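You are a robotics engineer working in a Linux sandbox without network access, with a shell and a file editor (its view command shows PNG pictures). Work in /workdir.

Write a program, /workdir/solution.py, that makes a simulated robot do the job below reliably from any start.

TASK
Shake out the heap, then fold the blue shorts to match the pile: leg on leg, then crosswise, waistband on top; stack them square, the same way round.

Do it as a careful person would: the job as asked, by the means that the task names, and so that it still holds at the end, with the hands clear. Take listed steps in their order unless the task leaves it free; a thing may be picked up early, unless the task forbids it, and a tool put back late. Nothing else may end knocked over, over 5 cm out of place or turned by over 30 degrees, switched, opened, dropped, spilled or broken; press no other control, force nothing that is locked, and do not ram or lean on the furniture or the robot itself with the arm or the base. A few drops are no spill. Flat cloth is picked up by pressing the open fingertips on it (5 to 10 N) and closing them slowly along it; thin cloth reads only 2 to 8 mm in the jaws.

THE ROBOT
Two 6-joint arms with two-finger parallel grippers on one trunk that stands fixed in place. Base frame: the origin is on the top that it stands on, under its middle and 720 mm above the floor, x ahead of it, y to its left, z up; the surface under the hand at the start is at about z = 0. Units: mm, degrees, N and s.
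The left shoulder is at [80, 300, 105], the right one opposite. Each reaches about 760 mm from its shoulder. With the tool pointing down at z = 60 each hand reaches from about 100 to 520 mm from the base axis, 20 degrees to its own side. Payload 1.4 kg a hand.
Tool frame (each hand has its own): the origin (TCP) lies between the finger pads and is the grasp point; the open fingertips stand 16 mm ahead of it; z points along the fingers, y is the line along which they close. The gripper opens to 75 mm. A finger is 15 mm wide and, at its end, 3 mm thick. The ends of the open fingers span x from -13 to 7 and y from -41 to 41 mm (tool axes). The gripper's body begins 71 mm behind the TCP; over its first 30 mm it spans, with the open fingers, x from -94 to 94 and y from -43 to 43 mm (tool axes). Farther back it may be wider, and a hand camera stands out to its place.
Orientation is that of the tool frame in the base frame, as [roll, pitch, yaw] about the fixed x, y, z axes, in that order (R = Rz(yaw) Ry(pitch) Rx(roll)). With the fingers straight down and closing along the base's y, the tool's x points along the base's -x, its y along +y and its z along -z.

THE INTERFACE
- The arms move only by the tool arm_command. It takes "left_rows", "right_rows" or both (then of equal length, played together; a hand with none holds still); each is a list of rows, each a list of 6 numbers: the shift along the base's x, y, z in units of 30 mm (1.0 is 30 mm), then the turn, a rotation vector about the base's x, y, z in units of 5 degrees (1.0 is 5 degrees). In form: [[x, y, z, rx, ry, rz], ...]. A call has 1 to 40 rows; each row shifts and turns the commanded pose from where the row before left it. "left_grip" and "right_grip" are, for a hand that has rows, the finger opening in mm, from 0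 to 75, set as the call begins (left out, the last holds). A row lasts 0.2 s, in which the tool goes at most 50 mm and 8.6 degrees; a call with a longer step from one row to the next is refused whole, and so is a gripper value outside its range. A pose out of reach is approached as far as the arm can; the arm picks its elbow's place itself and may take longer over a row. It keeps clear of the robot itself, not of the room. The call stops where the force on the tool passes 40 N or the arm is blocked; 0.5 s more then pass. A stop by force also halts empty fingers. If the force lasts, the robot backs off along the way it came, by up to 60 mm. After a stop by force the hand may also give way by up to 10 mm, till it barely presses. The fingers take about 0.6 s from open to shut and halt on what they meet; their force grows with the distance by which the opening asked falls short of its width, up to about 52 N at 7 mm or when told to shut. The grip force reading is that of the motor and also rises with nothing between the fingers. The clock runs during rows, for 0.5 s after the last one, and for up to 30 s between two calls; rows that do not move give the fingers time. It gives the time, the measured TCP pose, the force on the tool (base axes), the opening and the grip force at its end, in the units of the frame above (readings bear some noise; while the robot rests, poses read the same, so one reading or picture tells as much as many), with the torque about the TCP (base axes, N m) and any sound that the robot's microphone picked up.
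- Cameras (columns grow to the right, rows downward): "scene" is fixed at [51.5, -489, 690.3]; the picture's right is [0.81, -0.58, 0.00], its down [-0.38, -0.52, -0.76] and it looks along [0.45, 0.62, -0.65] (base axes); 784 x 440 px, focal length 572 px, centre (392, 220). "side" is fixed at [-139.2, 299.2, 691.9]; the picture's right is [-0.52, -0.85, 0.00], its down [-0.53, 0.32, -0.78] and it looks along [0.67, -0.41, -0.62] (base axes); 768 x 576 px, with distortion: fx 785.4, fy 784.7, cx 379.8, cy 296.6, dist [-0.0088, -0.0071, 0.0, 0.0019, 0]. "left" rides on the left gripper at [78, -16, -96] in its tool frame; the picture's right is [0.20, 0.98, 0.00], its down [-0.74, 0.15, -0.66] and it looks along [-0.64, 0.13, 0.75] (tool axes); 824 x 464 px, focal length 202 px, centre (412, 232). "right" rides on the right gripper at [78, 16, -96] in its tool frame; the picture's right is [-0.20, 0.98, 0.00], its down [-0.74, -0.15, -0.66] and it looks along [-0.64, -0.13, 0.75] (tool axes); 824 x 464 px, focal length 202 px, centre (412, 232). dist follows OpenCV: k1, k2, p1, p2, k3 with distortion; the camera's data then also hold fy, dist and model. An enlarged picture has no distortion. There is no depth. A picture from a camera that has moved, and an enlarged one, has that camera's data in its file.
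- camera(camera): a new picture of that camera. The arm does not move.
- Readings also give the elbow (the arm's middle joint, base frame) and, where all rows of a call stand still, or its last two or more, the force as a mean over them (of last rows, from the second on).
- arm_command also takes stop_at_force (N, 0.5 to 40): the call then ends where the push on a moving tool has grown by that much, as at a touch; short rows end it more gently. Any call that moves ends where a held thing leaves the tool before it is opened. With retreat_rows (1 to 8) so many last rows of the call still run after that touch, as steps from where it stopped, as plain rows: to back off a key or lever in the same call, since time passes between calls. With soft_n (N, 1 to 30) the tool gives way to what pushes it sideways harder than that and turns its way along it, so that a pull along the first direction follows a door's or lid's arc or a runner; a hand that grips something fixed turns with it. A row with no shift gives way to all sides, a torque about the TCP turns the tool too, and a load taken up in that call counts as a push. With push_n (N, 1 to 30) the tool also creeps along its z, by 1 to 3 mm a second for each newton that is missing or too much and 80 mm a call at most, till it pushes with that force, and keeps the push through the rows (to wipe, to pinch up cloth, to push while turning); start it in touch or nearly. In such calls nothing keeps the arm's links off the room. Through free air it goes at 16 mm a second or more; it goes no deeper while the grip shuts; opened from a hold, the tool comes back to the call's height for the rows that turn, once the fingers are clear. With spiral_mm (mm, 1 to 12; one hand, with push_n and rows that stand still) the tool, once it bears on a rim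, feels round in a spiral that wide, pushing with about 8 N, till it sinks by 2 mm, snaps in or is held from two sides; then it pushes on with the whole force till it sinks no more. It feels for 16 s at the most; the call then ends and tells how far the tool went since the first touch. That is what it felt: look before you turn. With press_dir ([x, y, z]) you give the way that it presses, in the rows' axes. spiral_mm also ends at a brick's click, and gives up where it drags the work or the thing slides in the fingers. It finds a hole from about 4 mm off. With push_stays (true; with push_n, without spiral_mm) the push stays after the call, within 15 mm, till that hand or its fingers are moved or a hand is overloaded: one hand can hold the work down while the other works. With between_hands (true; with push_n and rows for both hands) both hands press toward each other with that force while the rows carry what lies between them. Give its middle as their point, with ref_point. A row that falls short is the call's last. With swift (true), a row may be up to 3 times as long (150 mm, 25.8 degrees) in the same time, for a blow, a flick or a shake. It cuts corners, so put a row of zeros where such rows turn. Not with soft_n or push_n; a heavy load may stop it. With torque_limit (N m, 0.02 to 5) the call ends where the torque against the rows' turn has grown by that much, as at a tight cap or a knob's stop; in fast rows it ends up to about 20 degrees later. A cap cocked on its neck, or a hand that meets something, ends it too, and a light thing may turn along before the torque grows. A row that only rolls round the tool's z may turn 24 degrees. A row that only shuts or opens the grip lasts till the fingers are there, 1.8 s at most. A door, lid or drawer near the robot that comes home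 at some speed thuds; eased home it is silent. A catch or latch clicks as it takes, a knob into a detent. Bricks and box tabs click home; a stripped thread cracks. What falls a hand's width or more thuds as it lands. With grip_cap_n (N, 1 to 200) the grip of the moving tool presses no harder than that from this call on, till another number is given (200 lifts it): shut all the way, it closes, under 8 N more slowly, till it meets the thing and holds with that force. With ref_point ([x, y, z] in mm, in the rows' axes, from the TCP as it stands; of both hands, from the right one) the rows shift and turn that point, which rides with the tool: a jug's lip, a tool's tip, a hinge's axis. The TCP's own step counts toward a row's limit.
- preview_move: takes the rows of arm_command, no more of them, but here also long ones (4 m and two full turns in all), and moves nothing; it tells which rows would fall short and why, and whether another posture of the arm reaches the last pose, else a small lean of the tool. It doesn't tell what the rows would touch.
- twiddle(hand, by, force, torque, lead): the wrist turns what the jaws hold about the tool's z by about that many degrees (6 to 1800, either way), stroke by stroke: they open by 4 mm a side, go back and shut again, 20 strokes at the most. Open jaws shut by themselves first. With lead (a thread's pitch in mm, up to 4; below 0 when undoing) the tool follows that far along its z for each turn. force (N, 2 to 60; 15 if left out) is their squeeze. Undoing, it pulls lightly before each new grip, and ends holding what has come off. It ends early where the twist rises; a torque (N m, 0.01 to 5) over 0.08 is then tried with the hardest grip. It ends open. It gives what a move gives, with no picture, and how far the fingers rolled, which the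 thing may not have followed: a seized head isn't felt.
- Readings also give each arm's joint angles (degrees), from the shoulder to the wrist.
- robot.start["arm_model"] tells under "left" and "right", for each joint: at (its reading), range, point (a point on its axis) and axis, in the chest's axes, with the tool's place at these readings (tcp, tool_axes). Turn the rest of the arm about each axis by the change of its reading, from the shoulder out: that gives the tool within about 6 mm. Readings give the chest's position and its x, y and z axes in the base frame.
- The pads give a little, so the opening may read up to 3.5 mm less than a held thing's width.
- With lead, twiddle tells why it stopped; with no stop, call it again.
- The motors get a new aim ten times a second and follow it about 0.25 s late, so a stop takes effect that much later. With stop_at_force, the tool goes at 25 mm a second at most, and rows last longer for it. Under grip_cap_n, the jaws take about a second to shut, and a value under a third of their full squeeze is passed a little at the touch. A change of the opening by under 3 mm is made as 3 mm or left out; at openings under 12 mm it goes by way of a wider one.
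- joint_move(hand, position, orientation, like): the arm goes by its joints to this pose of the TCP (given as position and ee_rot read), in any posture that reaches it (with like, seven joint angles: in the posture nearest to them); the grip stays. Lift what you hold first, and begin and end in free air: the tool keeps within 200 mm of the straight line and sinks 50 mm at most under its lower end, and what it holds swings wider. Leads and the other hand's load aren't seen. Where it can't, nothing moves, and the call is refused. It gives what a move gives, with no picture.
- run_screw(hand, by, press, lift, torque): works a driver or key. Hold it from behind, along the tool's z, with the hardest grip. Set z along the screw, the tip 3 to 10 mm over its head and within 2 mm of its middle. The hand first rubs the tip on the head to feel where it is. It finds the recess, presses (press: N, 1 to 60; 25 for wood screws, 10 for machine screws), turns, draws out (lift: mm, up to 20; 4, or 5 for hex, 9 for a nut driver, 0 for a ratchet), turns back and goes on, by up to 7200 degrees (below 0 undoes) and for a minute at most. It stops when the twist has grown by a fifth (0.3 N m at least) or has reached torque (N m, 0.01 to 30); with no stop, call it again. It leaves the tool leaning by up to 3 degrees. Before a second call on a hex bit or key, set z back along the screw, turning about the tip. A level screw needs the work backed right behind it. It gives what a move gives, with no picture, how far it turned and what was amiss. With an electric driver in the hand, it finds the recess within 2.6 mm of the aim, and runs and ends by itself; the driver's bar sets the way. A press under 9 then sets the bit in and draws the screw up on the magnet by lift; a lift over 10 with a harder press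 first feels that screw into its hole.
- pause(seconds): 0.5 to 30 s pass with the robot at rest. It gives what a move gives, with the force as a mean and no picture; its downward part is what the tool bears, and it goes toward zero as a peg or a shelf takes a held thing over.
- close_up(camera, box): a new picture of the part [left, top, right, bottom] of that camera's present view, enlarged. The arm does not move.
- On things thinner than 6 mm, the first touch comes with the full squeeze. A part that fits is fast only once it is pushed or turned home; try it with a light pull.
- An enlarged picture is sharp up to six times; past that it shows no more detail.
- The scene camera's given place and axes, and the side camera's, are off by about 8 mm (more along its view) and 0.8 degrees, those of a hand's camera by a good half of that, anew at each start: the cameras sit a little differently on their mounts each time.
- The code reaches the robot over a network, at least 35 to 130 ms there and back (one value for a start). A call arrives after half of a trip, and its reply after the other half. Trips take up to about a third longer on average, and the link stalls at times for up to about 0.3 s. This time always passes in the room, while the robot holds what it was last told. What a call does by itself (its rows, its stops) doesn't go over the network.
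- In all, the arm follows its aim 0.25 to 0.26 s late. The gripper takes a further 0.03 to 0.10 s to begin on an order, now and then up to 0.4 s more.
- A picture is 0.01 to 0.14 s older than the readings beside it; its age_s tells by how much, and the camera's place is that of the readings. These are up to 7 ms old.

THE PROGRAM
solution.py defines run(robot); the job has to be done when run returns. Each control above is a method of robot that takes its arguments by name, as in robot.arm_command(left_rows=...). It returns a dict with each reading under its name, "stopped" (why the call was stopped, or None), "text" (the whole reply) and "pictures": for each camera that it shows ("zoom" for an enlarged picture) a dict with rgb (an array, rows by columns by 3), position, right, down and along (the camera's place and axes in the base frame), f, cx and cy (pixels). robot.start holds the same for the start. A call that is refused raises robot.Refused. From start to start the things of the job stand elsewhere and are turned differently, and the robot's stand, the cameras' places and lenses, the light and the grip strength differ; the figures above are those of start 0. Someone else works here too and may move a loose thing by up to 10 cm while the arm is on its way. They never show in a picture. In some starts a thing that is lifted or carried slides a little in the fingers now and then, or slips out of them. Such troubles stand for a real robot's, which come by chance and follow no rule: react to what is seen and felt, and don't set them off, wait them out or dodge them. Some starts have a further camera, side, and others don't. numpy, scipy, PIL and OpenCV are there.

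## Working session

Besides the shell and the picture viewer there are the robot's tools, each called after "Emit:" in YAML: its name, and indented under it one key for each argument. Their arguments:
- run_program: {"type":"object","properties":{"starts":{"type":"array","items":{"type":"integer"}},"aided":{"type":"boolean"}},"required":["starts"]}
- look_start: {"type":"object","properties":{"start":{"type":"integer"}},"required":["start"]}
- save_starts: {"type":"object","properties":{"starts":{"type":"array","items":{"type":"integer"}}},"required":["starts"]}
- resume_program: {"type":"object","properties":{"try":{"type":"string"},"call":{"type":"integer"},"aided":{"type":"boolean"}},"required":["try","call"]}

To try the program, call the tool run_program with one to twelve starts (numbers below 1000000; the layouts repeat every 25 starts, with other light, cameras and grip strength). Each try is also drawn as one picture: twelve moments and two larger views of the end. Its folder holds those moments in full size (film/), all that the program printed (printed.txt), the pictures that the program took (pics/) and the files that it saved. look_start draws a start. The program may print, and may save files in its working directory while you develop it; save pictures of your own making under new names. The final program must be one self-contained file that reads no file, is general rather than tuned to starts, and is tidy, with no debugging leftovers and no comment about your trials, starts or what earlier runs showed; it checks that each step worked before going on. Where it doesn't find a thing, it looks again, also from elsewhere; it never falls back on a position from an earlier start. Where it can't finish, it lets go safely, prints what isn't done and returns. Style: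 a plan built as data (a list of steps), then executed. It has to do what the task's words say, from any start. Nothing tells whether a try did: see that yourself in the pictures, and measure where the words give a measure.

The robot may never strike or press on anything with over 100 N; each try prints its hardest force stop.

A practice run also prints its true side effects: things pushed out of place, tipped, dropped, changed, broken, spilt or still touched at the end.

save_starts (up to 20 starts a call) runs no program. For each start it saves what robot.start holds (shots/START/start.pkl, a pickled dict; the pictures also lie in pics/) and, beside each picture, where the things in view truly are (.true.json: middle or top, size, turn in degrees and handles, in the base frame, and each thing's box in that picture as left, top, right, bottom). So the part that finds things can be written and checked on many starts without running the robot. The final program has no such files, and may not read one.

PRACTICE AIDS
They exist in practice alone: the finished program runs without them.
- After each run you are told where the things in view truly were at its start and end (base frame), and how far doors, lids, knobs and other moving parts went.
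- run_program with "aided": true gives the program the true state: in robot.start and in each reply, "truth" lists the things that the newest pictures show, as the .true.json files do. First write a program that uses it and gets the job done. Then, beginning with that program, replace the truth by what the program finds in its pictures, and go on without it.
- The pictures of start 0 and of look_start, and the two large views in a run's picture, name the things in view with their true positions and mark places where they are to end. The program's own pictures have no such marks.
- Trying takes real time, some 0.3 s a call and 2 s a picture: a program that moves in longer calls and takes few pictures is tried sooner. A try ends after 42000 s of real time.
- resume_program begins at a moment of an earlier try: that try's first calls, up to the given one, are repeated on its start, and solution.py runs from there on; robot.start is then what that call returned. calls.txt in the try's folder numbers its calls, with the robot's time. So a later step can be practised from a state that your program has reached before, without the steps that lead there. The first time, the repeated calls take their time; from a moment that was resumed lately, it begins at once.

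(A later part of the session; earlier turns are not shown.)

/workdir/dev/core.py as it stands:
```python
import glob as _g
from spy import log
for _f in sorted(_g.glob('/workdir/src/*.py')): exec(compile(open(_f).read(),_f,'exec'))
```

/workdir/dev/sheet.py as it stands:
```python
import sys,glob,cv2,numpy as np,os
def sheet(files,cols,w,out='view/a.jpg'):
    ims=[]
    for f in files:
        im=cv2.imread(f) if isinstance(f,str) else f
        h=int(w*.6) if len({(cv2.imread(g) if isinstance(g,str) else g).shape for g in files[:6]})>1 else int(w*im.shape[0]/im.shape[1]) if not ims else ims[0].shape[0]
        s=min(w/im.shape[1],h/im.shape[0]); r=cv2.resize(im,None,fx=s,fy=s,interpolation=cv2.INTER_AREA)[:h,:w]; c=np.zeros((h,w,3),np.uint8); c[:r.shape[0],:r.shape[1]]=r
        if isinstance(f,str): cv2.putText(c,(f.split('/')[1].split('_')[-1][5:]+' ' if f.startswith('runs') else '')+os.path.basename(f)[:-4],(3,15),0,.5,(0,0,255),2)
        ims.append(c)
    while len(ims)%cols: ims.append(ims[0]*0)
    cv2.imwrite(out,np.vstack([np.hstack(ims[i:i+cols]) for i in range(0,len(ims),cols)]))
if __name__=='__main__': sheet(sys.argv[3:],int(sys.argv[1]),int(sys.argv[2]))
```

```bash
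cd /workdir; cat src/g_hands.py src/b_arms.py src/a_head.py
```

```text
# ---------------------------------------------------------------------------- handling cloth

@dataclass
class Pinch:
    point: np.ndarray
    ridge: float           # heading of the ridge that the jaws are to raise
    opening: float
    roll: float = 0.0      # by how much the wrist will have to roll afterwards
    lean: tuple = (0, 0)
    drift: tuple = (0, 0)  # how far the hand moves while the jaws shut
    least: float = 1.5     # what the jaws read at least when they have all the layers
    either_way: bool = True  # whether the hand may also face the other way along the ridge


def from_outside(edge, outward, depth, opening):
    """A pinch so far inside an edge, with the hand leaning out to spare what lies behind it."""
    return Pinch(edge - depth * outward, heading(outward), opening, lean=-0.33 * outward)


def moved(aims, shift):
    return {h: replace(aim, point=aim.point + shift) for h, aim in aims.items()}


def drawn_back(aims, height):
    return {h: replace(aim, point=aim.point - height * at(aim.lean, -1)) for h, aim in aims.items()}


class Hands:
    """Pinches, carries, shakes and lets go of cloth."""

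    def __init__(self, arms, eyes):
        self.arms, self.eyes, self.planner = arms, eyes, arms.planner
        self.held = {}    # for each hand that holds cloth, where it took it
        self.twist = {}   # each hand's yaw against the line from the right hand to the left one
        self.lifts = 0    # how often the cloth has been taken up to be carried
        self.last = np.zeros(2)  # where it was last let go
        self.doubted = False     # the cells that it covered before it seemed to have moved

    def stance(self, pinches, z):
        """The cost, the posture and the aims of the best way to make these pinches."""
        kept = {h: self.arms.aim(h) for h in self.held if h not in pinches}
        rest = np.array([self.arms.q[h] if h in kept else PARKED[h] for h in (0, 1)])
        ways, turns = [], [(0, 180) if p.either_way else (0,) for p in pinches.values()]
        for tilt, *flips in itertools.product((0, 35), *turns):
            aims = {h: Aim(at(p.point, z), wrap(p.ridge + flip), 1, p.lean)
                    for (h, p), flip in zip(pinches.items(), flips)}
            q = self.planner.solve(self.planner.afresh(rest, aims, tilt), {**aims, **kept}, rest)
            faults, wishes = self.planner.cost(q, aims)
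            rolls = sum((max(0, abs(q[h, 5] + p.roll) - 90) / 15) ** 2 for h, p in pinches.items())
            ways.append((5 * faults + wishes + rolls, q, aims, kept))
        return min(ways, key=lambda way: way[0])

    def pinch(self, view, pinches, lift=40):
        arms = self.arms
        cost, q, aims, kept = self.stance(pinches, view.z - 3)
        log("pinch", round(cost, 1), q.round().tolist(), {h: (a.point.round(), round(a.yaw), round(facing(arms.body(q)[1][h]))) for h, a in aims.items()})
        if cost > 150:
            raise Trouble("the cloth is out of reach")
        arms.travel(self.planner.solve(q, {**kept, **drawn_back(aims, 55)}),
                    {h: float(p.opening) for h, p in pinches.items()})
        if not kept:
            self.check_place(view, pinches)
        arms.carry([{**kept, **drawn_back(aims, 25)}], 25, keep_bias=True)
        arms.settle(aims, 2, 2)
        if any(norm(arms.tips()[h] - aim.point) > 20 for h, aim in drawn_back(aims, 25).items()):
            raise Trouble("a hand did not get to the cloth")
        thin = aims
        for force in (7, 4, 4):
            arms.press(thin, force)
            self.shut({h: pinches[h] for h in thin}, aims)
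            log("TRY", force, {h: (pinches[h].least, round(pinches[h].opening), arms.width(h), arms.tips()[h] - aims[h].point) for h in thin})
            thin = {h: aims[h] for h in thin if arms.width(h) < pinches[h].least}
            if not thin:
                break
            arms.wait(1, {h: float(pinches[h].opening) for h in thin})
        self.held.update({h: arms.tips()[h, :2] for h in aims})
        if thin:
            self.release()
            raise Trouble("the jaws did not catch all of the cloth")
        lifted = {h: replace(aims[h], point=at(self.held[h], view.z + lift)) for h in aims}
        self.twist = {h: arms.aim(h).yaw - heading(np.subtract(*arms.tips())) for h in (0, 1)}
        self.lifts += lift > 30
        self.carry([{**kept, **lifted}], 30)

    def check_place(self, view, pinches):
        """Sees from close by that the cloth has not moved, unless a second look has shown that."""
        doubted, self.doubted = self.doubted, False
        if (view.cloth ^ doubted).sum() > 0.06 * view.cloth.sum():
            if any(bared(self.eyes.take(h), view, p.point) > 1200 for h, p in pinches.items()):
                self.doubted = view.cloth
                raise Trouble("the cloth no longer lies where it was seen")

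    def shut(self, pinches, aims):
        """Shuts the jaws slowly along the cloth, then squeezes it.

        Only under a cap do the jaws follow up as thick cloth gives, so the cap is lifted last.
        """
        arms, grips = self.arms, dict.fromkeys(pinches, 0)
        goal = {h: replace(aims[h], point=aims[h].point + at(p.drift, 0))
                for h, p in pinches.items() if np.any(p.drift)}
        arms.play(arms.route([goal], 5) if goal else [arms.q], grips, grip_cap_n=25)
        for cap in (45, 200):
            arms.wait(1, grips, grip_cap_n=cap)

    def check(self):
        for h in self.held:
            if not 0.8 < self.arms.width(h) < 40:
                raise Trouble(f"the {HANDS[h]} hand holds no cloth")

    def carry(self, stops, step=40):
        self.arms.carry(stops, step)
        self.check()

    def span(self):
        return norm(np.subtract(*self.arms.tips()))

    def both(self, middle, span, angle=90.0, lean=(0, 0)):
        """Aims for both hands, the left one lying at that heading from the right one."""
        half = at(along(angle) * span / 2, 0)
        return {h: Aim(middle + side * half, self.twist[h] + angle, lean=lean)
                for h, side in enumerate((1, -1))}

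    def shake(self, aims, times, stroke):
        top = self.arms.q
        low = self.planner.solve(top, moved(aims, stroke), rounds=15)
        self.arms.play([low, low, top, top] * times, swift=True)
        self.check()

    def release(self, opening=45, strokes=None):
        """Opens the jaws and lifts them, after a stroke that smooths out what they gathered."""
        aims, self.held = {h: self.arms.aim(h) for h in self.held}, {}
        if aims:
            self.last = np.mean([aim.point[:2] for aim in aims.values()], 0)
            self.arms.wait(1, dict.fromkeys(aims, opening))
            for h, stroke in enumerate(strokes or []):
                aims[h].point = aims[h].point + stroke
            self.arms.carry([aims, moved(aims, 65 * UP)], keep_bias=True)

    def pat(self, point, z):
        """Presses lightly on cloth at that height, with the hand that gets there best."""
        ways = [self.stance({h: Pinch(point, heading(point - BASES[h, :2]), 40)}, z)
                for h in (0, 1)]
        cost, q, aims, _ = min(ways, key=lambda way: way[0])
        if cost > 150:
            raise Trouble("the cloth is out of reach")
        self.arms.travel(self.planner.solve(q, moved(aims, 70 * UP)), dict.fromkeys(aims, 40), 170)
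        self.arms.press(aims, 4)
        self.arms.carry([moved(aims, 80 * UP)], keep_bias=True)
# ---------------------------------------------------------------------------- the arms' geometry

BASES = np.array([[60.0, 300.0, 105.0], [60.0, -300.0, 105.0]])
JOINT_LOW = np.array([-145.0, -84.0, 30.0, -20.0, -55.0, -115.0])
JOINT_HIGH = np.array([145.0, 114.0, 170.0, 85.0, 55.0, 115.0])
JOINT_SPRING = np.radians([80.0, 80.0, 80.0, 10.0, 10.0, 10.0]) * 1000  # N mm a degree
FINGERTIP = 16.0
PARKED = np.array([[30, -10, 80, 80, 0, 0], [-30, -10, 80, 80, 0, 0]], float)
# Balls that wrap an arm: twelve along its links, then those of the hand in tool axes.
HAND_BALLS = np.array([[[-40, 30, -75], [-40, -30, -75], [-25, 30, -35], [-25, -30, -35],
                        [0, 30, 5], [0, -30, 5], [25, -8 * side, -90], [78, -16 * side, -96],
                        [-75, 0, -90]] for side in (1, -1)], float)
BALL_RADII = np.array([45, 45, 35, 35, 58, 60, 48, 35, 40, 35, 54, 35,
                       35, 35, 20, 20, 10, 10, 12, 22, 20], float)
OFF_THE_TABLE = [4, 8, 9, 12, 13, 19, 20]


def skeleton(q):
    """Fingertip places, tool axes and ball centres for joint angles of shape (..., 2, 6)."""
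    axes = spin(2, q[..., 0])
    shoulder = BASES + 20 * axes[..., 0]
    elbow = shoulder + 264 * (axes @ spin(1, q[..., 1]))[..., 2]
    wrist = elbow + 252.25 * (axes @ spin(1, q[..., 1] + q[..., 2] - 13.76))[..., 2]
    axes = axes @ spin(1, q[..., 1:4].sum(-1))
    knuckle = wrist + 74 * axes[..., 2]
    motor = knuckle - 50 * axes[..., 0]
    axes = axes @ spin(0, q[..., 4]) @ spin(2, q[..., 5])
    tcp = knuckle + 166.2 * axes[..., 2] + 43.95 * axes[..., 0]
    links = [0 * tcp + BASES - 70 * UP]
    links += [shoulder + (elbow - shoulder) * t for t in (0, 1 / 3, 2 / 3)]
    links += [elbow + (wrist - elbow) * t for t in (0, 0.25, 0.5, 0.75, 1)]
    links += [knuckle, motor, knuckle + 50 * axes[..., 2]]
    hand = tcp[..., None, :] + HAND_BALLS @ np.swapaxes(axes, -1, -2)
    return tcp + FINGERTIP * axes[..., 2], axes, np.concatenate([np.stack(links, -2), hand], -2)


class Body:
    """The arms as they truly stand, their joints being off from the readings by these errors.

    The readings are zeroed so that they nearly give the hands' true places in the home posture.
    """

    def __init__(self, home, errors=0.0):
        self.home, self.errors = home, errors
        self.shift = 0.85 * (skeleton(home)[0] - skeleton(home + errors)[0])

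    def __call__(self, q):
        tips, axes, balls = skeleton(q + self.errors)
        return tips + self.shift, axes, balls + self.shift[..., None, :]


def facing(axes):
    """The way a hand faces, away from its camera, once it is swung to point straight down."""
    return np.degrees(np.arctan2(-axes[..., 1, 0] - axes[..., 0, 1],
                                 axes[..., 1, 1] - axes[..., 0, 0]))


@dataclass
class Aim:
    """A place for the fingertips, and how the hand should stand there as far as it can."""
    point: np.ndarray
    yaw: float             # the way it faces; the jaws close across that
    level: float = 0.0     # 1 where the jaws may slant no more than the lean asks
    lean: tuple = (0, 0)   # the level part of the way that the fingers point


class Planner:
    """Finds joint angles for both arms that keep clear of the robot, the table and the pile."""

    def __init__(self, body):
        self.body = body
        # Middle, radius and height of what stands on the table; at first the arms' own plates.
        self.bumps = [(base[:2], 110, 25) for base in BASES]

    def misfit(self, q, aims, near):
        """What is wrong with postures (n, 2, 6): the faults, and what is only less good."""
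        tips, axes, balls = self.body(q)
        # The robot guards itself by the readings, so the arms are kept clear by those too.
        both = np.array([balls, skeleton(q)[2]])
        apart = norm(both[:, :, 0, 3:, None] - both[:, :, 1, None, 3:]).min(0)
        apart -= BALL_RADII[3:, None] + BALL_RADII[3:]
        own = norm(both[..., 9:, None, :] - both[..., None, :4, :]).min(0)
        own -= BALL_RADII[9:, None] + BALL_RADII[:4]
        pole = norm(both[..., :2]).min(0) - BALL_RADII
        out = ((balls[:, :, 9] - BASES)[..., :2] * along(q[..., 0])).sum(-1)
        body = balls[:, :, OFF_THE_TABLE]
        height = body[..., 2] - BALL_RADII[OFF_THE_TABLE]
        for middle, radius, top in self.bumps:
            height = height - top * np.clip((radius + 60 - norm(body[..., :2] - middle)) / 60, 0, 1)
        angles = np.array([q, q + self.body.errors])
        hinges = [3 * (JOINT_LOW - angles.min(0)), 3 * (angles.max(0) - JOINT_HIGH),
                  0.3 * (38 - apart.min(1)), 0.3 * (38 - apart.min(2)), 0.3 * (38 - own.min(3)),
                  0.3 * (90 - pole), 38 - out, 0.05 * (75 - out), 0.5 * (16 - height)]
        faults = [np.maximum(h, 0).reshape(len(q), -1) for h in hinges]
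        wishes = []
        for h in (0, 1):
            aim = aims.get(h)
            wishes.append((q[:, h] - near[h]) * (0.01 if aim else 0.1))
            if aim:
                slant = axes[:, h, None, :, 1] @ at(aim.lean, -1)
                faults += [tips[:, h] - aim.point, 40 * aim.level * slant]
                wishes += [2.5 * (axes[:, h, :, 2] - unit(at(aim.lean, -1))), q[:, h, 4:5] / 50,
                           (1.2 + 4 * aim.level) * (along(facing(axes[:, h])) - along(aim.yaw))]
        return np.hstack(faults), np.hstack(wishes)

    def solve(self, q, aims, near=None, rounds=8):
        """The best posture for the aims, from q on; a hand with no aim stays at near."""
        near = q if near is None else near
        probes = np.vstack([np.zeros(12), 0.02 * np.eye(12)]).reshape(13, 2, 6)
        for _ in range(rounds):
            r = np.hstack(self.misfit(q + probes, aims, near))
            slope = (r[1:] - r[0]) / 0.02
            steps = [np.linalg.solve(slope @ slope.T + d * np.eye(12), -slope @ r[0])
                     for d in (0.001, 0.005, 0.03, 0.3, 5.0)]
            trials = q + np.reshape(steps, (-1, 2, 6))
            mend = np.linalg.solve(slope @ slope.T + 0.3 * np.eye(12), slope)
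            mends = np.hstack(self.misfit(trials, aims, near)) @ mend.T
            trials = np.concatenate([trials, trials - mends.reshape(-1, 2, 6), [q]])
            costs = (np.hstack(self.misfit(trials, aims, near)) ** 2).sum(1)
            q = trials[costs.argmin()]
            if costs[-1] - costs.min() < 0.003:
                break
        return q

    def cost(self, q, aims):
        faults, wishes = self.misfit(q[None], aims, q)
        return (faults ** 2).sum(), (wishes ** 2).sum()

    def afresh(self, q, aims, tilt=0.0):
        """Like solve, but from where each aimed hand would stand alone, tilted outward so far."""
        guess = q.copy()
        for h, aim in aims.items():
            out, alone = aim.point[:2] - BASES[h, :2], PARKED.copy()
            far = np.clip(norm(out), 200, 600)
            roll = np.clip(wrap(heading(out) - aim.yaw), -110, 110)
            alone[h] = [heading(out), far / 6 - 25, 130 - far / 7, 70, 0, roll]
            lean = np.add(aim.lean, np.tan(np.radians(tilt)) * unit(out))
            guess[h] = self.solve(alone, {h: replace(aim, lean=lean)})[h]
        return self.solve(guess, aims, rounds=25)


# ---------------------------------------------------------------------------- moving the arms

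ADRIFT = 1.7  # a free hand at rest with more lag than this has a command other than reckoned
SHORTFALL = re.compile(r"(left|right) hand .*?row (\d+).*?short by ([\d.]+) mm and ([\d.]+) deg")


def eased(length, step):
    """Fractions of a way, one for each row, that start and end gently."""
    count = int(np.ceil(1.3 * length / step)) + 1
    t = np.arange(1, count + 1) / count
    return 0.4 * t + 0.6 * t * t * (3 - 2 * t)


class Arms:
    """Plays joint paths as rows, and makes up for the give in the joints."""

    def __init__(self, robot):
        self.robot, self.reading = robot, robot.start
        self.q = self.measured()      # where the arms are meant to be
        self.bias = np.zeros((2, 6))  # what is added to that in the commands
        self.sent = self.measured()   # where the commands stand
        self.planner = Planner(Body(self.q))

    @property
    def body(self):
        return self.planner.body

    def measured(self):
        angles = np.array([self.reading[name + "_joint angles"] for name in HANDS])
        angles = np.delete(angles, 2, axis=1) - [0, 0, 0, 0, 90, 0]
        return angles * [[-1, 1, 1, 1, -1, -1], [1, 1, 1, 1, 1, 1]]

    def tips(self):
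        return self.body(self.measured())[0]

    def width(self, h):
        return self.reading[HANDS[h] + "_grip_width"]

    def strain(self):
        return max(norm(self.reading[name + "_wrist_force"]) for name in HANDS)

    def aim(self, h):
        tips, axes, _ = self.body(self.q)
        return Aim(tips[h], facing(axes[h]))

    @staticmethod
    def rows(path):
        tips, axes, _ = skeleton(np.array(path))
        shifts = np.diff(tips - FINGERTIP * axes[..., 2], axis=0)
        turns = Rotation.from_matrix((axes[1:] @ np.swapaxes(axes[:-1], -1, -2)).reshape(-1, 3, 3))
        return np.dstack([shifts / 30, turns.as_rotvec(degrees=True).reshape(-1, 2, 3) / 5])

    @staticmethod
    def size(rows):
        """How long rows are, 1 being the longest plain row."""
        return np.maximum(norm(rows[..., :3]) / 1.63, norm(rows[..., 3:]) / 1.68).max(-1)

    def lag(self):
        """How far each hand is from its command, as a row's shift plus its turn."""
        return norm(self.rows([self.sent, self.measured()]).reshape(2, 2, 3)).sum(1) + 1e-6

    def play(self, path, grips=None, bias=None, swift=False, **options):
        """Goes through the postures, one a row, while the bias fades to the one given."""
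        bias = self.bias if bias is None else bias
        ahead = list(path + np.linspace(self.bias, bias, len(path) + 1)[1:])
        options.update({HANDS[h] + "_grip": width for h, width in (grips or {}).items()})
        self.q, self.bias, stops = path[-1], bias, 0
        while ahead:
            way, goals = [self.sent], [0]
            for i, q in enumerate(ahead):
                parts = int(self.size(self.rows([way[-1], q]))[0] / (2.7 if swift else 0.9)) + 1
                way += list(np.linspace(way[-1], q, parts + 1)[1:])
                goals += [i] * parts
            reached = goals[self.send(way[:41], options)]
            if not self.reading["stopped"]:
                ahead = ahead[reached + 1:]
                continue
            # An arm that only trailed too far behind is led on from where it has got to.
            self.sent, ahead, swift, stops = self.measured(), ahead[reached:], False, stops + 1
            if stops > 2 or "blocked" not in self.reading["stopped"] or self.strain() > 15:
                self.q, self.bias = self.measured(), np.zeros((2, 6))
                raise Trouble(f"the arms were stopped ({self.reading['stopped']})")

    def send(self, way, options):
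        """Makes one call of a way; gives the number of rows that it ran."""
        rows = self.rows(way)
        call = {name + "_rows": rows[:, h].tolist() for h, name in enumerate(HANDS)}
        if self.size(rows).max() > 1:
            call["swift"] = True
        self.reading = self.robot.arm_command(**call, **options)
        misses = SHORTFALL.findall(self.reading["text"])
        count = min((int(miss[1]) for miss in misses), default=len(rows))
        self.sent = way[count].copy()
        for name, _, mm, degrees in misses:
            h, short = HANDS.index(name), float(mm) / 30 + float(degrees) / 5
            self.sent[h] += (self.measured() - self.sent)[h] * short / max(short, self.lag()[h])
        return count

    def wait(self, rows=1, grips=None, **options):
        self.play([self.q] * rows, grips, **options)

    def travel(self, goal, grips=None, clear=130):
        """Takes empty hands to a posture, keeping the fingertips high on the way."""
        start = self.q

        def postures(t, lead):
            shares = t[:, None] + np.outer(t * (1 - t), [lead, -lead])
            return start + (goal - start) * shares[..., None]

        # One arm goes ahead of the other where that keeps them farther apart.
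        fine = np.linspace(0, 1, 21)
        lead = min((0, 0.5, -0.5, 1, -1), key=lambda lead: 30 * abs(lead) + (
            self.planner.misfit(postures(fine, lead), {}, start)[0] ** 2).sum())
        ends = self.body(np.array([start, goal]))[0]
        path = []
        for q in postures(eased(self.size(self.rows(postures(fine, lead))).sum(), 2.0), lead)[:-1]:
            tips, axes, _ = self.body(q)
            least = np.minimum(clear, (ends[..., 2] + 1.5 * norm((tips - ends)[..., :2])).min(0))
            aims = {h: Aim(at(tips[h], least[h]), facing(axes[h]), lean=axes[h, :2, 2])
                    for h in (0, 1) if tips[h, 2] < least[h] - 1}
            path.append(self.planner.solve(q, aims))
        self.play(path + [goal], grips, np.zeros((2, 6)), swift=True)
        if self.lag().max() > ADRIFT:
            self.wait()
            adrift = self.lag() > ADRIFT
            self.sent[adrift] = self.measured()[adrift]
            self.wait()

    def route(self, stops, step, q=None):
        """Postures that take the fingertips straight from stop to stop, each {hand: Aim}."""
        q = near = self.q if q is None else q
        tips, axes, _ = self.body(q)
        hands = list(stops[0])
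        first = {h: replace(stops[0][h], point=tips[h], yaw=facing(axes[h])) for h in hands}
        table = np.array([[np.r_[s[h].point, s[h].yaw, s[h].level, s[h].lean] for h in hands]
                          for s in [first] + stops])
        table[..., 3] = np.unwrap(table[..., 3], period=360, axis=0)
        legs = np.diff(table, axis=0)
        marks = np.r_[0, np.cumsum((norm(legs[..., :3]) + abs(legs[..., 3])).max(1) + 1e-6)]
        path = []
        for mark in eased(marks[-1], step) * marks[-1]:
            row = np.apply_along_axis(lambda v: np.interp(mark, marks, v), 0, table)
            aims = {h: Aim(v[:3], v[3], v[4] ** 4, v[5:]) for h, v in zip(hands, row)}
            near = np.array([q[h] if h in aims else near[h] for h in (0, 1)])
            q = self.planner.solve(q, aims, near)
            path.append(q)
        return path

    def carry(self, stops, step=40, grips=None, keep_bias=False):
        bias = self.bias.copy()
        if not keep_bias:
            bias[list(stops[0])] = 0
        self.play(self.route(stops, step), grips, bias, swift=step > 40)

    def settle(self, hands, within=2.5, tries=3):
        """Leads the commands on until the hands have got to where they are meant to be."""
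        for _ in range(tries):
            lag = self.q - self.measured()
            off = norm(self.tips() - self.body(self.q)[0]) + abs(lag[:, 3:5]).max(1)
            late = [h for h in hands if off[h] > within + 1]
            if not late or self.strain() > 12:
                return
            bias = self.bias.copy()
            bias[late] = np.clip(bias + lag, -6, 6)[late]
            self.play([self.q], bias=bias)

    def press(self, aims, force):
        """Sets the fingertips down, leading each joint on by what gives a push straight down."""
        path = self.route([aims], 15)
        nudged = path[-1] + np.eye(6)[:, None, :] * 0.1
        rise = (self.body(nudged)[0] - self.body(path[-1])[0])[..., 2].T / np.radians(0.1)
        bias = self.bias.copy()
        bias[list(aims)] -= (force * rise / JOINT_SPRING)[list(aims)]
        self.play(path + path[-1:], bias=bias)


"""Shake out a heap of shorts, fold them like those on the pile and stack them there.

Lengths are in mm and angles in degrees, in the robot's base frame. Hands are numbered:
0 is the left one and 1 the right one.
"""
import itertools
import re
from dataclasses import dataclass, replace

import cv2
import numpy as np
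from scipy.spatial.distance import cdist
from scipy.spatial.transform import Rotation

HANDS = ("left", "right")
UP = np.array([0.0, 0.0, 1.0])


class Trouble(Exception):
    """A step did not work."""


def unit(v):
    v = np.asarray(v, float)
    return v / np.maximum(np.linalg.norm(v, axis=-1, keepdims=True), 1e-9)


def norm(v):
    return np.linalg.norm(v, axis=-1)


def wrap(angle):
    return (angle + 180) % 360 - 180


def heading(v):
    return np.degrees(np.arctan2(v[..., 1], v[..., 0]))


def along(angle):
    return np.stack([np.cos(np.radians(angle)), np.sin(np.radians(angle))], -1)


def at(point, z):
    return np.array([point[0], point[1], z], float)


def spin(axis, angle):
    """Rotation matrices about the x (0), y (1) or z (2) axis."""
    c, s = np.cos(np.radians(angle)), np.sin(np.radians(angle))
    i, j = (axis + 1) % 3, (axis + 2) % 3
    turn = np.zeros(np.shape(angle) + (3, 3))
    turn[..., axis, axis] = 1
    turn[..., i, i] = turn[..., j, j] = c
    turn[..., j, i], turn[..., i, j] = s, -s
    return turn
```

```bash
cd /workdir; cat src/c_pics.py src/e_eyes.py src/f_shapes.py
```

```text
# ---------------------------------------------------------------------------- pictures

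def blueness(rgb):
    rgb = rgb.astype(np.float32) + 8
    return np.log(2 * rgb[..., 2] / (rgb[..., 0] + rgb[..., 1]))


def blurred(layer, cells):
    return cv2.GaussianBlur(layer.astype(np.float32), (0, 0), cells)


def disc(radius):
    size = 2 * int(round(radius)) + 1
    return cv2.getStructuringElement(cv2.MORPH_ELLIPSE, (size, size))


def grown(mask, radius):
    """A mask grown by so many cells, or shrunk if they are fewer than none."""
    change = cv2.dilate if radius > 0 else cv2.erode
    return change(mask.astype(np.uint8), disc(abs(radius))) > 0


class Grid:
    """Square cells on the table around a middle; rows run along the heading given."""

    def __init__(self, middle, half, cell, angle=0.0):
        self.middle, self.cell = np.asarray(middle, float)[:2], cell
        self.axes = np.array([along(angle), along(angle + 90)])
        self.half = (np.ones(2) * half / cell).astype(int)
        self.shape = tuple(2 * self.half + 1)
        self.points = self.place(np.stack(np.indices(self.shape), -1))

    def place(self, cells):
        return self.middle + (cells - self.half) * self.cell @ self.axes

    def cells(self, points):
        return (np.asarray(points)[..., :2] - self.middle) @ self.axes.T / self.cell + self.half

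    def raised(self, z):
        return np.dstack([self.points, np.zeros(self.shape) + z])

    def read(self, layer, points):
        cells = np.clip(np.rint(self.cells(points)).astype(int), 0, 2 * self.half)
        return layer[cells[..., 0], cells[..., 1]]

    def outline(self, mask):
        """Points 2 mm apart, anticlockwise round the largest patch."""
        found, _ = cv2.findContours(mask.astype(np.uint8), cv2.RETR_EXTERNAL, cv2.CHAIN_APPROX_NONE)
        line = self.place(max(found, key=cv2.contourArea)[:, 0, ::-1])
        line = (np.roll(line, 1, 0) + 2 * line + np.roll(line, -1, 0)) / 4
        way = np.r_[0, np.cumsum(norm(np.diff(line, axis=0)))]
        return np.stack([np.interp(np.arange(0, way[-1], 2), way, v) for v in line.T], 1)


class Picture:
    """A picture from a hand's camera, with that camera's place, axes (as columns) and lens."""

    def __init__(self, data, h, q, home):
        self.h, self.q, self.home = h, q, home
        self.rgb = np.ascontiguousarray(data["rgb"], np.uint8)
        self.place = np.array(data["position"], float)
        self.axes = np.array([data["right"], data["down"], data["along"]], float).T
        self.focus, self.centre = data["f"], np.array([data["cx"], data["cy"]], float)
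        blue, red = blueness(self.rgb[::4, ::4]).ravel(), self.rgb[::4, ::4, 0].ravel()
        warm = blue <= max(-0.12, blue.min())
        wood = warm & (red >= np.percentile(red[warm], 75))
        self.wood_blue, self.wood_red = np.median(blue[wood]), np.median(red[wood])
        tips, axes, balls = skeleton(q)
        self.mount = (self.place - tips[h]) @ axes[h], axes[h].T @ self.axes
        self.errors = np.zeros(12)
        self.clear = np.ones(self.rgb.shape[:2], np.uint8)  # 0 where an arm is in the way
        for ball in [*balls[h, :4], *balls[1 - h, :9]]:
            depth = (ball - self.place) @ self.axes[:, 2]
            if depth > 80:
                middle = tuple(int(v) for v in self.pixels(ball))
                cv2.circle(self.clear, middle, int(self.focus * 55 / depth), 0, -1)

    def camera(self, errors):
        """The camera's place and axes, given the errors of six joints, its seat and its turn."""
        tips, axes, _ = Body(self.home, errors[..., None, :6])(self.q)
        tip, tool = tips[..., self.h, :], axes[..., self.h, :, :]
        turn = Rotation.from_rotvec(errors[..., 9:], degrees=True).as_matrix()
        seat = (tool * (self.mount[0] + errors[..., None, 6:9])).sum(-1)
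        return tip + seat, tool @ turn @ self.mount[1]

    def corrected(self, errors):
        self.errors, (self.place, self.axes) = errors, self.camera(errors)
        return self

    def pixels(self, points):
        seen = (points - self.place) @ self.axes
        return self.centre + self.focus * seen[..., :2] / np.maximum(seen[..., 2:], 1e-2)

    def rays(self, pixels):
        """Directions in the camera's own axes."""
        flat = (pixels - self.centre) / self.focus
        return unit(np.concatenate([flat, np.ones_like(flat[..., :1])], -1))

    def sample(self, points):
        """The colours in which points appear, and which of them are in view."""
        uv = self.pixels(points).astype(np.float32)
        inside = cv2.remap(self.clear, uv, None, cv2.INTER_NEAREST) > 0
        return cv2.remap(self.rgb, uv, None, cv2.INTER_LINEAR, None, cv2.BORDER_REPLICATE), inside

    def sort(self, points):
        """1 where points appear on blue cloth, -1 where on wood, 0 where hidden or unseen."""
        rgb, inside = self.sample(points)
        rgb = cv2.GaussianBlur(rgb, (0, 0), 0.7)
        blue = blueness(rgb) - self.wood_blue
        cloth = grown(grown(blue > 0.43, -1), 2) & (blue > 0.3)
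        wood = grown((blue < 0.15) & (rgb[..., 0] > 0.42 * self.wood_red), 1) & ~cloth
        return (1.0 * cloth - wood).astype(np.float32) * inside

    def lines(self, points):
        """How much a raster of points, 1 mm apart, looks like thin dark lines on the cloth."""
        shade = blurred(np.log(self.sample(points)[0][..., 1:].sum(-1) + 10), 1)
        dark = cv2.morphologyEx(shade, cv2.MORPH_BLACKHAT, disc(4))
        return np.minimum(dark, 0.1) * grown(self.sort(points) > 0, -3)


class View:
    """Cloth at one height, as from above: it is where no picture shows wood."""

    def __init__(self, grid, pictures, z=3.0, barred=False):
        self.grid, self.pictures, self.z = grid, pictures, z
        self.open = ~(np.zeros(grid.shape, bool) | barred)
        votes = np.array([picture.sort(grid.raised(z)) for picture in pictures])
        self.sorts = np.where(votes.min(0) < 0, -1, votes.max(0)).astype(np.float32)
        blue = grown(grown((self.sorts > 0) & self.open, -2), 2)
        count, labels, stats, _ = cv2.connectedComponentsWithStats(blue.astype(np.uint8))
        if count < 2 or stats[1:, 4].max() * grid.cell ** 2 < 8000:
            raise Trouble("no blue cloth is in view")
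        self.cloth = grown(labels == 1 + stats[1:, 4].argmax(), 2) & (self.sorts > 0)
        self.points = grid.points[self.cloth]
        self.area = len(self.points) * grid.cell ** 2
        self.outline = grid.outline(self.cloth)

    def bends(self):
        """For each point of the outline, the heading out of the cloth and the angle it makes."""
        before, after = (heading(np.roll(self.outline, k, 0) - self.outline) for k in (11, -11))
        angles = (before - after) % 360
        return after + angles / 2 + 180, angles

    def corners(self):
        """Tip and outward direction of each corner of the outline."""
        headings, angles = self.bends()
        sharpest = np.min([np.roll(angles, k) for k in range(-9, 10)], 0)
        free = self.grid.read(grown(self.sorts < 0, 5), self.outline)
        return [(self.outline[i], along(headings[i]))
                for i in np.flatnonzero((angles <= sharpest) & (angles < 135) & free)]

    def lines(self, grid):
        return np.max([picture.lines(grid.raised(self.z)) for picture in self.pictures], 0)

    def creases(self, points):
        """How strongly the cloth's colour changes at these points, as at an edge or a fold."""
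        low, high = points.reshape(-1, 2).min(0), points.reshape(-1, 2).max(0)
        fine = Grid((low + high) / 2, (high - low) / 2 + 10, 1.0)
        layers = []
        for picture in self.pictures:
            rgb, seen = picture.sample(fine.raised(self.z))
            shade = blurred(np.log(rgb[..., 1:].sum(-1) + 10), 1)
            change = cv2.morphologyEx(shade, cv2.MORPH_GRADIENT, disc(2))
            layers.append(change * grown(seen, -4))
        return fine.read(np.max(layers, 0), points)


# ---------------------------------------------------------------------------- looking

# Postures from which the hands' cameras look down on the table; the first sees its middle best.
LOOKS = np.array([[[-24, -21, 53, 83, -4, -87], [-26, 5, 61, 82, -54, 93]],
                  [[26, 5, 61, 82, 54, -93], [24, -21, 53, 83, 4, 87]],
                  [[66, -17, 90, 83, 36, -108], [-70, -10, 80, 83, -36, 105]]], float)


class Eyes:
    """Takes pictures, and brings them all into one frame."""

    def __init__(self, robot, arms):
        self.robot, self.arms, self.marks, self.errors = robot, arms, [], np.zeros((2, 12))

    def take(self, h):
        data = self.robot.camera(camera=HANDS[h])["pictures"][HANDS[h]]
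        picture = Picture(data, h, self.arms.measured(), self.arms.body.home)
        return picture.corrected(self.errors[h].copy())

    def enlarged(self, picture, points):
        """A sharper picture of these points, from a camera that has not moved since."""
        uv, size = picture.pixels(points), np.array(picture.rgb.shape[1::-1])
        low = np.clip(uv.min(0) - 15, 0, size - 60)
        high = np.clip(uv.max(0) + 15, low + 60, size)
        data = self.robot.close_up(camera=HANDS[picture.h], box=[int(v) for v in (*low, *high)])
        large = Picture(data["pictures"]["zoom"], picture.h, picture.q, picture.home)
        large.place, large.axes, large.wood_blue = picture.place, picture.axes, picture.wood_blue
        return large

    def pose(self, looks, hands):
        goal = self.arms.q.copy()
        goal[list(hands)] = looks[list(hands)]
        self.arms.travel(goal, dict.fromkeys(hands, 75))
        self.arms.wait()
        return [self.take(h) for h in hands]

    def survey(self):
        pictures = [picture for looks in LOOKS[::-1] for picture in self.pose(looks, (0, 1))]
        self.errors[:, 6:9] = [mount_error(pictures[h::2]) for h in (0, 1)]
        self.marks = [Landmarks(p.corrected(self.errors[p.h].copy())) for p in pictures]
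        self.errors += true_up(self.marks, lasting=LASTING)
        self.arms.planner.body = Body(self.arms.body.home, self.errors[:, :6])
        return pictures

    def look(self, looks, hands=(0, 1)):
        pictures = self.pose(looks, hands)
        true_up([Landmarks(picture) for picture in pictures], self.marks)
        return pictures


def bared(picture, view, point):
    """The area around a point where a view had cloth and a newer picture shows wood."""
    grid = view.grid
    inside = grown(view.cloth, -7) & (norm(grid.points - point) < 180)
    cv2.fillPoly(picture.clear, [GRIPPER_OUTLINE], 0)
    return (picture.sort(grid.raised(view.z))[inside] < 0).sum() * grid.cell ** 2


# ---------------------------------------------------------------------------- the shorts' shapes

WAIST = 370.0  # the width of the flat waistband
# Outlines from the middle of the waistband: along the centre fold, then to the left of it.
HALVED = np.array([[0, 0], [290, 0], [470, 40], [470, 285], [275, 268], [45, 192], [0, 190]])
FOLDED = np.array([[0, 0], [268, 0], [268, 266], [70, 286], [70, 205], [45, 192], [0, 190]])
MIDDLE = np.array([136, 145])  # of the folded shorts


@dataclass
class Frame:
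    origin: np.ndarray
    angle: float

    def place(self, local):
        return self.origin + np.asarray(local) @ along(self.angle + np.array([0, 90]))

    def local(self, points):
        return (points[..., :2] - self.origin) @ along(self.angle + np.array([0, 90])).T


def filled(grid, polygon):
    cells = np.rint(grid.cells(polygon)[:, ::-1] * 16).astype(np.int32)
    return cv2.fillPoly(np.zeros(grid.shape, np.uint8), [cells], 1, shift=4) > 0


def fit(view, shape, angles=range(0, 360, 30)):
    """The frame that lays a shape on the cloth of a view, and the share that they overlap."""
    moments = cv2.moments(np.float32(shape))
    middle = np.array([moments["m10"], moments["m01"]]) / moments["m00"]
    sides = np.roll(shape, -1, 0) - shape
    normals, fits = along(heading(sides) - 90), []
    outline = view.outline[view.grid.read(grown(view.open, -3), view.outline)]
    for angle in angles:
        frame = Frame(view.points.mean(0) - Frame(0, angle).place(middle), angle)
        for scale in (60, 40, 30, 20, 15, 10, 7, 5, 5, 5):
            line = frame.local(outline[::3])
            t = np.clip(((line[:, None] - shape) * sides).sum(-1) / norm(sides) ** 2, 0, 1)
            gaps = norm(line[:, None] - shape - t[..., None] * sides)
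            normal, weight = normals[gaps.argmin(1)], 1 / (1 + (gaps.min(1) / scale) ** 2)
            off = ((line - shape[gaps.argmin(1)]) * normal).sum(1)
            slope = np.c_[normal, line[:, 0] * normal[:, 1] - line[:, 1] * normal[:, 0]]
            step = np.linalg.lstsq(slope * weight[:, None], off * weight, rcond=None)[0]
            frame = Frame(frame.place(step[:2]), wrap(frame.angle + np.degrees(step[2])))
        mask = filled(view.grid, frame.place(shape)) & view.open
        fits.append((frame, (mask & view.cloth).sum() / (mask | view.cloth).sum()))
    return max(fits, key=lambda pair: pair[1])


def depths(line):
    """How far inside its hull each point of an outline lies."""
    hull = cv2.convexHull(np.float32(line))
    return np.array([cv2.pointPolygonTest(hull, tuple(p), True) for p in line])


def heap_holds(view):
    """The corner that juts farthest out of a heap, and the tip of the next pleat on its left.

    Each is given as a point of the outline and the direction out of the heap there.
    """
    depth, found = depths(view.outline), []
    for tip, outward in view.corners():
        order = (norm(view.outline - tip).argmin() - np.arange(len(depth))) % len(depth)
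        notches = depth[order] - depth[order[0]]
        pleat = view.outline[np.roll(order, -notches[:35].argmax())]
        bulge = pleat[:50] @ along(heading(pleat[50] - pleat[0]) + 90)
        edge = pleat[:50][bulge > bulge.max() - 2].mean(0)
        forth = along(heading(pleat[47] - pleat[34]) + 90)
        found.append((min(notches[:35].max(), notches[-35:].max()), (tip, outward), (edge, forth)))
    if not found:
        raise Trouble("the heap shows no corner")
    return max(found, key=lambda holds: holds[0])[1:]


def waistband(view):
    """For each point of the outline, whether the waistband's two seams run along inside it."""
    line = view.outline
    tangents = heading(np.roll(line, -8, 0) - np.roll(line, 8, 0))[::3, None] + [-12, -6, 0, 6, 12]
    depth, aside = np.mgrid[2:62, -16:17:2][..., None]
    patches = (line[::3, None, None, None] + depth * along(tangents + 90)[:, :, None, None]
               + aside * along(tangents)[:, :, None, None])
    points = np.insert(patches, 2, 10, axis=-1).reshape(len(tangents), -1, 3)
    clearness = 0
    for picture in view.pictures:
        rgb, seen = picture.sample(points)
        shade = np.log(rgb[..., 1:].sum(-1) + 10).reshape(patches.shape[:-1]).mean(-1)
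        blue = seen & (blueness(rgb) - picture.wood_blue > 0.3)
        blue = blue.reshape(patches.shape[:-1]).all(-1)
        outer, inner = shade[..., :-6], shade[..., 6:]
        seam = np.minimum(outer, inner) - shade[..., 3:-3] - 0.3 * abs(outer - inner)
        faint = np.max([(seam * blue[..., :-6])[..., k:k - 22] for k in range(8)], 0)
        clearness = np.maximum(clearness, np.minimum(seam[..., 22:], 2 * faint).max((1, 2)))
    smooth = np.median([np.roll(clearness, k) for k in range(-2, 3)], 0)
    return np.repeat(smooth > 0.025, 3)[:len(line)]


def waistband_ends(view, near):
    """Both ends of the waistband as far as it shows, best near a point; and the way it runs there.

    Seen from outside the cloth, the first is its left end, and it runs to the right.
    """
    line = view.outline
    found = np.flatnonzero(waistband(view))
    if len(found) < 15:
        raise Trouble("the waistband does not show")
    gaps = np.diff(found, append=found[0] + len(line))
    found = np.unwrap(np.roll(found, -1 - gaps.argmax()), period=len(line)).astype(int)
    found = found[0] + (found - found[0]) % len(line)
    pieces = np.split(found, 1 + np.flatnonzero(np.diff(found) > 7))
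    found = np.concatenate([p for p in pieces if 4 * len(p) > max(map(len, pieces))])
    stretches = np.split(found, 1 + np.flatnonzero(np.diff(found) > 30))
    best = max(stretches, key=lambda s: 4 * len(s) - norm(line[s % len(line)] - near).min())
    ends = []
    for last, way in ((best[0], -1), (best[-1], 1)):
        beyond = line[(last + way * np.arange(-20, 22)) % len(line)]
        outward = heading(beyond[18] - beyond[0])
        tip = beyond[15:][(beyond[15:] @ along(outward - 50 * way)).argmax()]
        ends.append((tip, outward + 90 * (1 - way)))
    return ends


def waist_corners(view, frame):
    """The left and the right end of the waistband, in a frame along the legs."""
    line = frame.local(view.outline)
    near = line[:, 0] < line[:, 0].min() + 75
    sharpness = np.clip(180 - view.bends()[1], 0, 100)[near, None]
    return view.outline[near][(line[near] @ [[-1, -1], [1.15, -0.9]] + sharpness / 5).argmax(0)]


def waist_middle(view, left, right):
    """The middle of the waistband's edge.

    As far as an end of the waistband may be tucked in, the centre seam tells where its middle is.
    """
    waist = Frame((left + right) / 2, heading(left - right) - 90)
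    line = waist.local(view.outline)
    line = line[line[:, 0] < 70]
    sides = np.arange(-70, 71)
    edge = np.c_[line[abs(line[:, 1:] - sides).argmin(0), 0], sides]
    grid = Grid(waist.place([90, 0]), 100, 1.0, waist.angle)
    ways = np.arange(8, 80, 2)[:, None, None] * along(np.arange(-12, 13)) + [42, 0]
    seams = grid.read(view.lines(grid), waist.place(edge[:, None, None] + ways))
    clearness = np.percentile(seams, 30, axis=1).max(1)
    best = (np.sqrt(clearness) / (1 + (sides / 50) ** 2)).argmax()
    tucked = max(0, int(WAIST - norm(left - right)) // 2)
    return waist.place(edge[np.clip(best, 70 - tucked, 70 + tucked)])


def inner_hem_corners(view, frame, join):
    """The left and the right leg's corner at the gap between them, in a frame along the legs.

    Where no gap shows, both are the end of the clearest crease near the side that join gives.
    """
    line = frame.local(view.outline)
    hems = (line[:, 0] > 280) & (abs(line[:, 1]) < 80)
    if not hems.any():
        raise Trouble("the legs do not lie out")
    gap = np.roll(line, -(depths(line) * hems).argmax(), 0)
    left, right = gap[:120], gap[-120:]
    left, right = left[(left @ [1, -0.8]).argmax()], right[(right @ [1, 0.8]).argmax()]
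    if min(left[0], right[0]) > gap[0, 0] + 60:
        return left, right
    ends = line[hems]
    ways = np.arange(10, 80, 2)[:, None, None] * along(np.arange(156, 205, 2))
    seams = view.creases(frame.place(ends[:, None, None] + ways))
    clearness = np.percentile(seams, 35, axis=1).max(1) / (1 + ((ends[:, 1] - join) / 40) ** 2)
    return (ends[clearness.argmax()],) * 2


def leg_widths(view, frame, join):
    """How wide the left and the right leg lie at their hems."""
    left, right = inner_hem_corners(view, frame, join)
    line = frame.local(view.outline)
    sides = line[line[:, 0] > min(left[0], right[0]) - 50, 1]
    return sides.max() - left[1], right[1] - sides.min()
```

```bash
cd /workdir; cat dev/wrapper.py; cat dev/ed.py; cat dev/sum.sh; cat dev/mk.sh; cat dev/es.py; cat dev/zs.py; ls runs | tail -14; ls runs/039_start401 runs/039_start401/pics
```

```text
import sys; sys.path.insert(0,'/workdir/dev')
from exp import *
def run(robot):
    carry_out(Exp(robot),PLAN,(Trouble,robot.Refused))
def sub(f,a,b):
    s=open(f).read(); assert s.count(a)==1,(f,a,s.count(a)); open(f,'w').write(s.replace(a,b))
def between(f,a,b,new):
    s=open(f).read(); i=s.index(a); j=s.index(b,i) if b else len(s); open(f,'w').write(s[:i]+new+s[j:])
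for d in runs/$1_*; do printf "${d##*start} "; sed 's/array//g; s/  */ /g; s/\.0\b//g; s/, /,/g; s/\[ /[/g' $d/log.txt | grep -E "^($2)" | cut -c1-200 | sed "s/'//g" | tr '\n' '|'; echo; done
for s in "$@"; do python3 dev/mock2.py $s; echo == $s; grep -v "camera\|shift\|pressed\|shut" /tmp/mock/log.txt | awk '/TROUBLE/{print;next} /^pinch/{if($2>6)print;next} {for(i=1;i<=NF;i++) if($i=="fault" && ($(i+1)>100 || $(i+3)>28)) print}' | sed 's/F\[0 0 0\]//g' | cut -c1-240; done
# es.py RUN cols width [starts] : last right-camera picture of each try, from above at the stack's height
import sys,glob,json; sys.path.insert(0,'/workdir/dev')
from sheet import *
run,cols,w=sys.argv[1:4]; ims=[]
for dr in [f'runs/{run}_start{s}' for s in sys.argv[4:]] or sorted(glob.glob(f'runs/{run}_*')):
    f=sorted(glob.glob(dr+'/pics/*_right.png'))[-1]; d=json.load(open(f[:-3]+'json')); im=cv2.imread(f)
    def top(c,h,st):
        X,Y=np.meshgrid(np.arange(c[0]+h,c[0]-h,-st),np.arange(c[1]+h,c[1]-h,-st),indexing='ij'); P=np.dstack([X,Y,0*X+50])-d['position']
        k=P@np.array([d['right'],d['down'],d['along']]).T; uv=(k[...,:2]/np.maximum(k[...,2:],1)*d['f']+[d['cx'],d['cy']]).astype('f4')
        return cv2.remap(im,uv,None,cv2.INTER_CUBIC),X,Y
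    o,X,Y=top((400,-280),300,3.); m=o[...,0].astype(int)-o[...,2]>25; c=(X[m].mean(),Y[m].mean()) if m.any() else (400,-280)
    o=top(c,210,1.)[0]; cv2.putText(o,dr.split('start')[1],(3,18),0,.7,(0,255,255),2); ims.append(o)
sheet(ims,int(cols),int(w))
# zs.py RUN cols width starts... : top-down views from the zoom pictures of an unaided try (left camera first)
import sys,glob,json; sys.path.insert(0,'/workdir/dev')
from sheet import *
run,cols,w=sys.argv[1:4]; ims=[]
for s in sys.argv[4:]:
    Z=sorted(glob.glob(f'runs/{run}_start{s}/pics/*_zoom.png'))[::2]
    for f in Z:
        d=json.load(open(f[:-3]+'json')); im=cv2.imread(f)
        X,Y=np.meshgrid(np.arange(740,60,-2.),np.arange(480,-240,-2.),indexing='ij'); P=np.dstack([X,Y,0*X+3])-d['position']
        c=P@np.array([d['right'],d['down'],d['along']]).T; uv=(c[...,:2]/np.maximum(c[...,2:],1)*d['f']+[d['cx'],d['cy']]).astype('f4')
        o=cv2.remap(im,uv,None,cv2.INTER_LINEAR); cv2.putText(o,f"{s} {f.split('/')[-1][:3]}",(3,16),0,.55,(0,255,255),2); ims.append(o)
sheet(ims,int(cols),int(w))
038_start371
038_start373
039_start400
039_start401
039_start402
039_start403
039_start404
039_start405
039_start406
039_start407
039_start408
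039_start409
039_start410
039_start411
runs/039_start401:
calls.txt
film
film.png
pics
printed.txt
solution.py

runs/039_start401/pics:
000_left.json
000_left.png
000_right.json
000_right.png
000_scene.json
000_scene.png
000_side.json
000_side.png
003_left.json
003_left.png
004_right.json
004_right.png
008_left.json
008_left.png
009_right.json
009_right.png
012_left.json
012_left.png
013_right.json
013_right.png
014_zoom.json
014_zoom.png
016_zoom.json
016_zoom.png
018_left.json
018_left.png
052_left.json
052_left.png
053_right.json
053_right.png
054_zoom.json
054_zoom.png
055_zoom.json
055_zoom.png
058_left.json
058_left.png
059_right.json
059_right.png
084_left.json
084_left.png
085_right.json
085_right.png
086_zoom.json
086_zoom.png
087_zoom.json
087_zoom.png
089_left.json
089_left.png
090_right.json
090_right.png
111_left.json
111_left.png
112_right.json
112_right.png
113_zoom.json
113_zoom.png
114_zoom.json
114_zoom.png
115_right.json
115_right.png
118_left.json
118_left.png
119_right.json
119_right.png
138_left.json
138_left.png
139_right.json
139_right.png
142_right.json
142_right.png
145_right.json
145_right.png
161_left.json
161_left.png
162_right.json
162_right.png
165_right.json
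165_right.png
179_left.json
179_left.png
180_right.json
180_right.png
183_right.json
183_right.png
```

```bash
cd /workdir; cat runs/039_start401/printed.txt | head -30; python3 dev/zs.py 039 3 400 401 400; cat dev/exp.py | head -80
```

```text
The shorts lie folded on the pile.
from core import *
from spy import *
def show(g,rgb): return np.ascontiguousarray(rgb[::-1,::-1,::-1])
def px(g,p): return (2*g.half-g.cells(p))[...,::-1].round().astype(np.int32)
class Exp(Job):
    def __init__(s,robot): s.r=Spy(robot); s.k=0; super().__init__(s.r)
    def draw(s,name,pts=(),polys=(),v=None):
        v=v or s.view; g=v.grid; A=[p.sample(g.raised(v.z)) for p in v.pictures]; w=np.array([ok*(1+(p.sort(g.raised(v.z))!=0))/(300+norm(g.points-p.place[:2])) for p,(c,ok) in zip(v.pictures,A)])
        im=show(g,np.choose(w.argmax(0)[...,None],[c for c,ok in A])*(w.max(0)>0)[...,None])
        for P in polys: cv2.polylines(im,[px(g,np.array(P))],True,(0,255,255),1)
        for p in pts: cv2.circle(im,tuple(int(c) for c in px(g,p)),2,(0,0,255),-1)
        if 'blue shorts' in s.r.truth:
            for i,p in enumerate(s.oc()): cv2.putText(im,'0123n'[i],tuple(int(c) for c in px(g,p)+[-3,4]),0,.35,(255,255,255),1)
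        cv2.putText(im,f'{start_no()} {name} #{s.r.n}',(3,16),0,.55,(0,255,255),2); cv2.imwrite(f'v{s.k:02d}_{name}.jpg',im); s.k+=1
        pickle.dump((s.r.n,g.middle,g.half*g.cell,v.z,[(p.place,p.axes) for p in v.pictures]),open(f'v{s.k-1:02d}_{name}.pkl','wb'))
    def peek(s): s.r.camera(camera='scene')
    def oc(s): t=s.r.truth['blue shorts']; return np.array(t['own_corners']+[t['neck']])
    def note(s,pics):
        g=Grid(s.pile.place([136,145]),(204,216),1.2,s.pile.angle); v=View(g,[s.eyes.enlarged(pics[-1],g.raised(50)[::20,::20].reshape(-1,3))],48)
        if 'folded shorts' not in s.r.truth: return s.draw('end',v=v)
        t=s.r.truth['folded shorts']; F=Frame(np.array(t['centre'][:2]),t['yaw']-90); F=Frame(F.place(-MIDDLE),F.angle); s.draw('end',[],[F.place(MIDDLE+np.array([[1,1],[1,-1],[-1,-1],[-1,1]])*[139,158.5])],v)
        log('end',np.c_[F.local(s.oc()),s.oc()[:,2]].round().astype(int).tolist(),'quad',F.local(np.array(s.r.truth['blue shorts']['corners'])).round().astype(int).tolist(),s.r.truth['blue shorts']['top_z'],'pile',F.local(s.pile.place(MIDDLE)).round()-MIDDLE,round(s.pile.angle-F.angle),t['centre'][:2])
    def resume(s,run,start):
        from data import Run
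        R=Run(run,start); R.survey(); e=s.eyes; e.errors=R.errors(); e.marks=R.marks; s.arms.planner.body=Body(R.q(0),e.errors[:,:6]); s.arms.q=LOOKS[0].copy(); s.arms.sent=LOOKS[0].copy()
        e.survey=lambda:[m.picture for m in R.marks]; see=s.see; s.see=lambda p:0; s.survey(); s.see=see
        P=[e.take(h) for h in(0,1)]; true_up([Landmarks(p) for p in P],e.marks); s.see(P)
```

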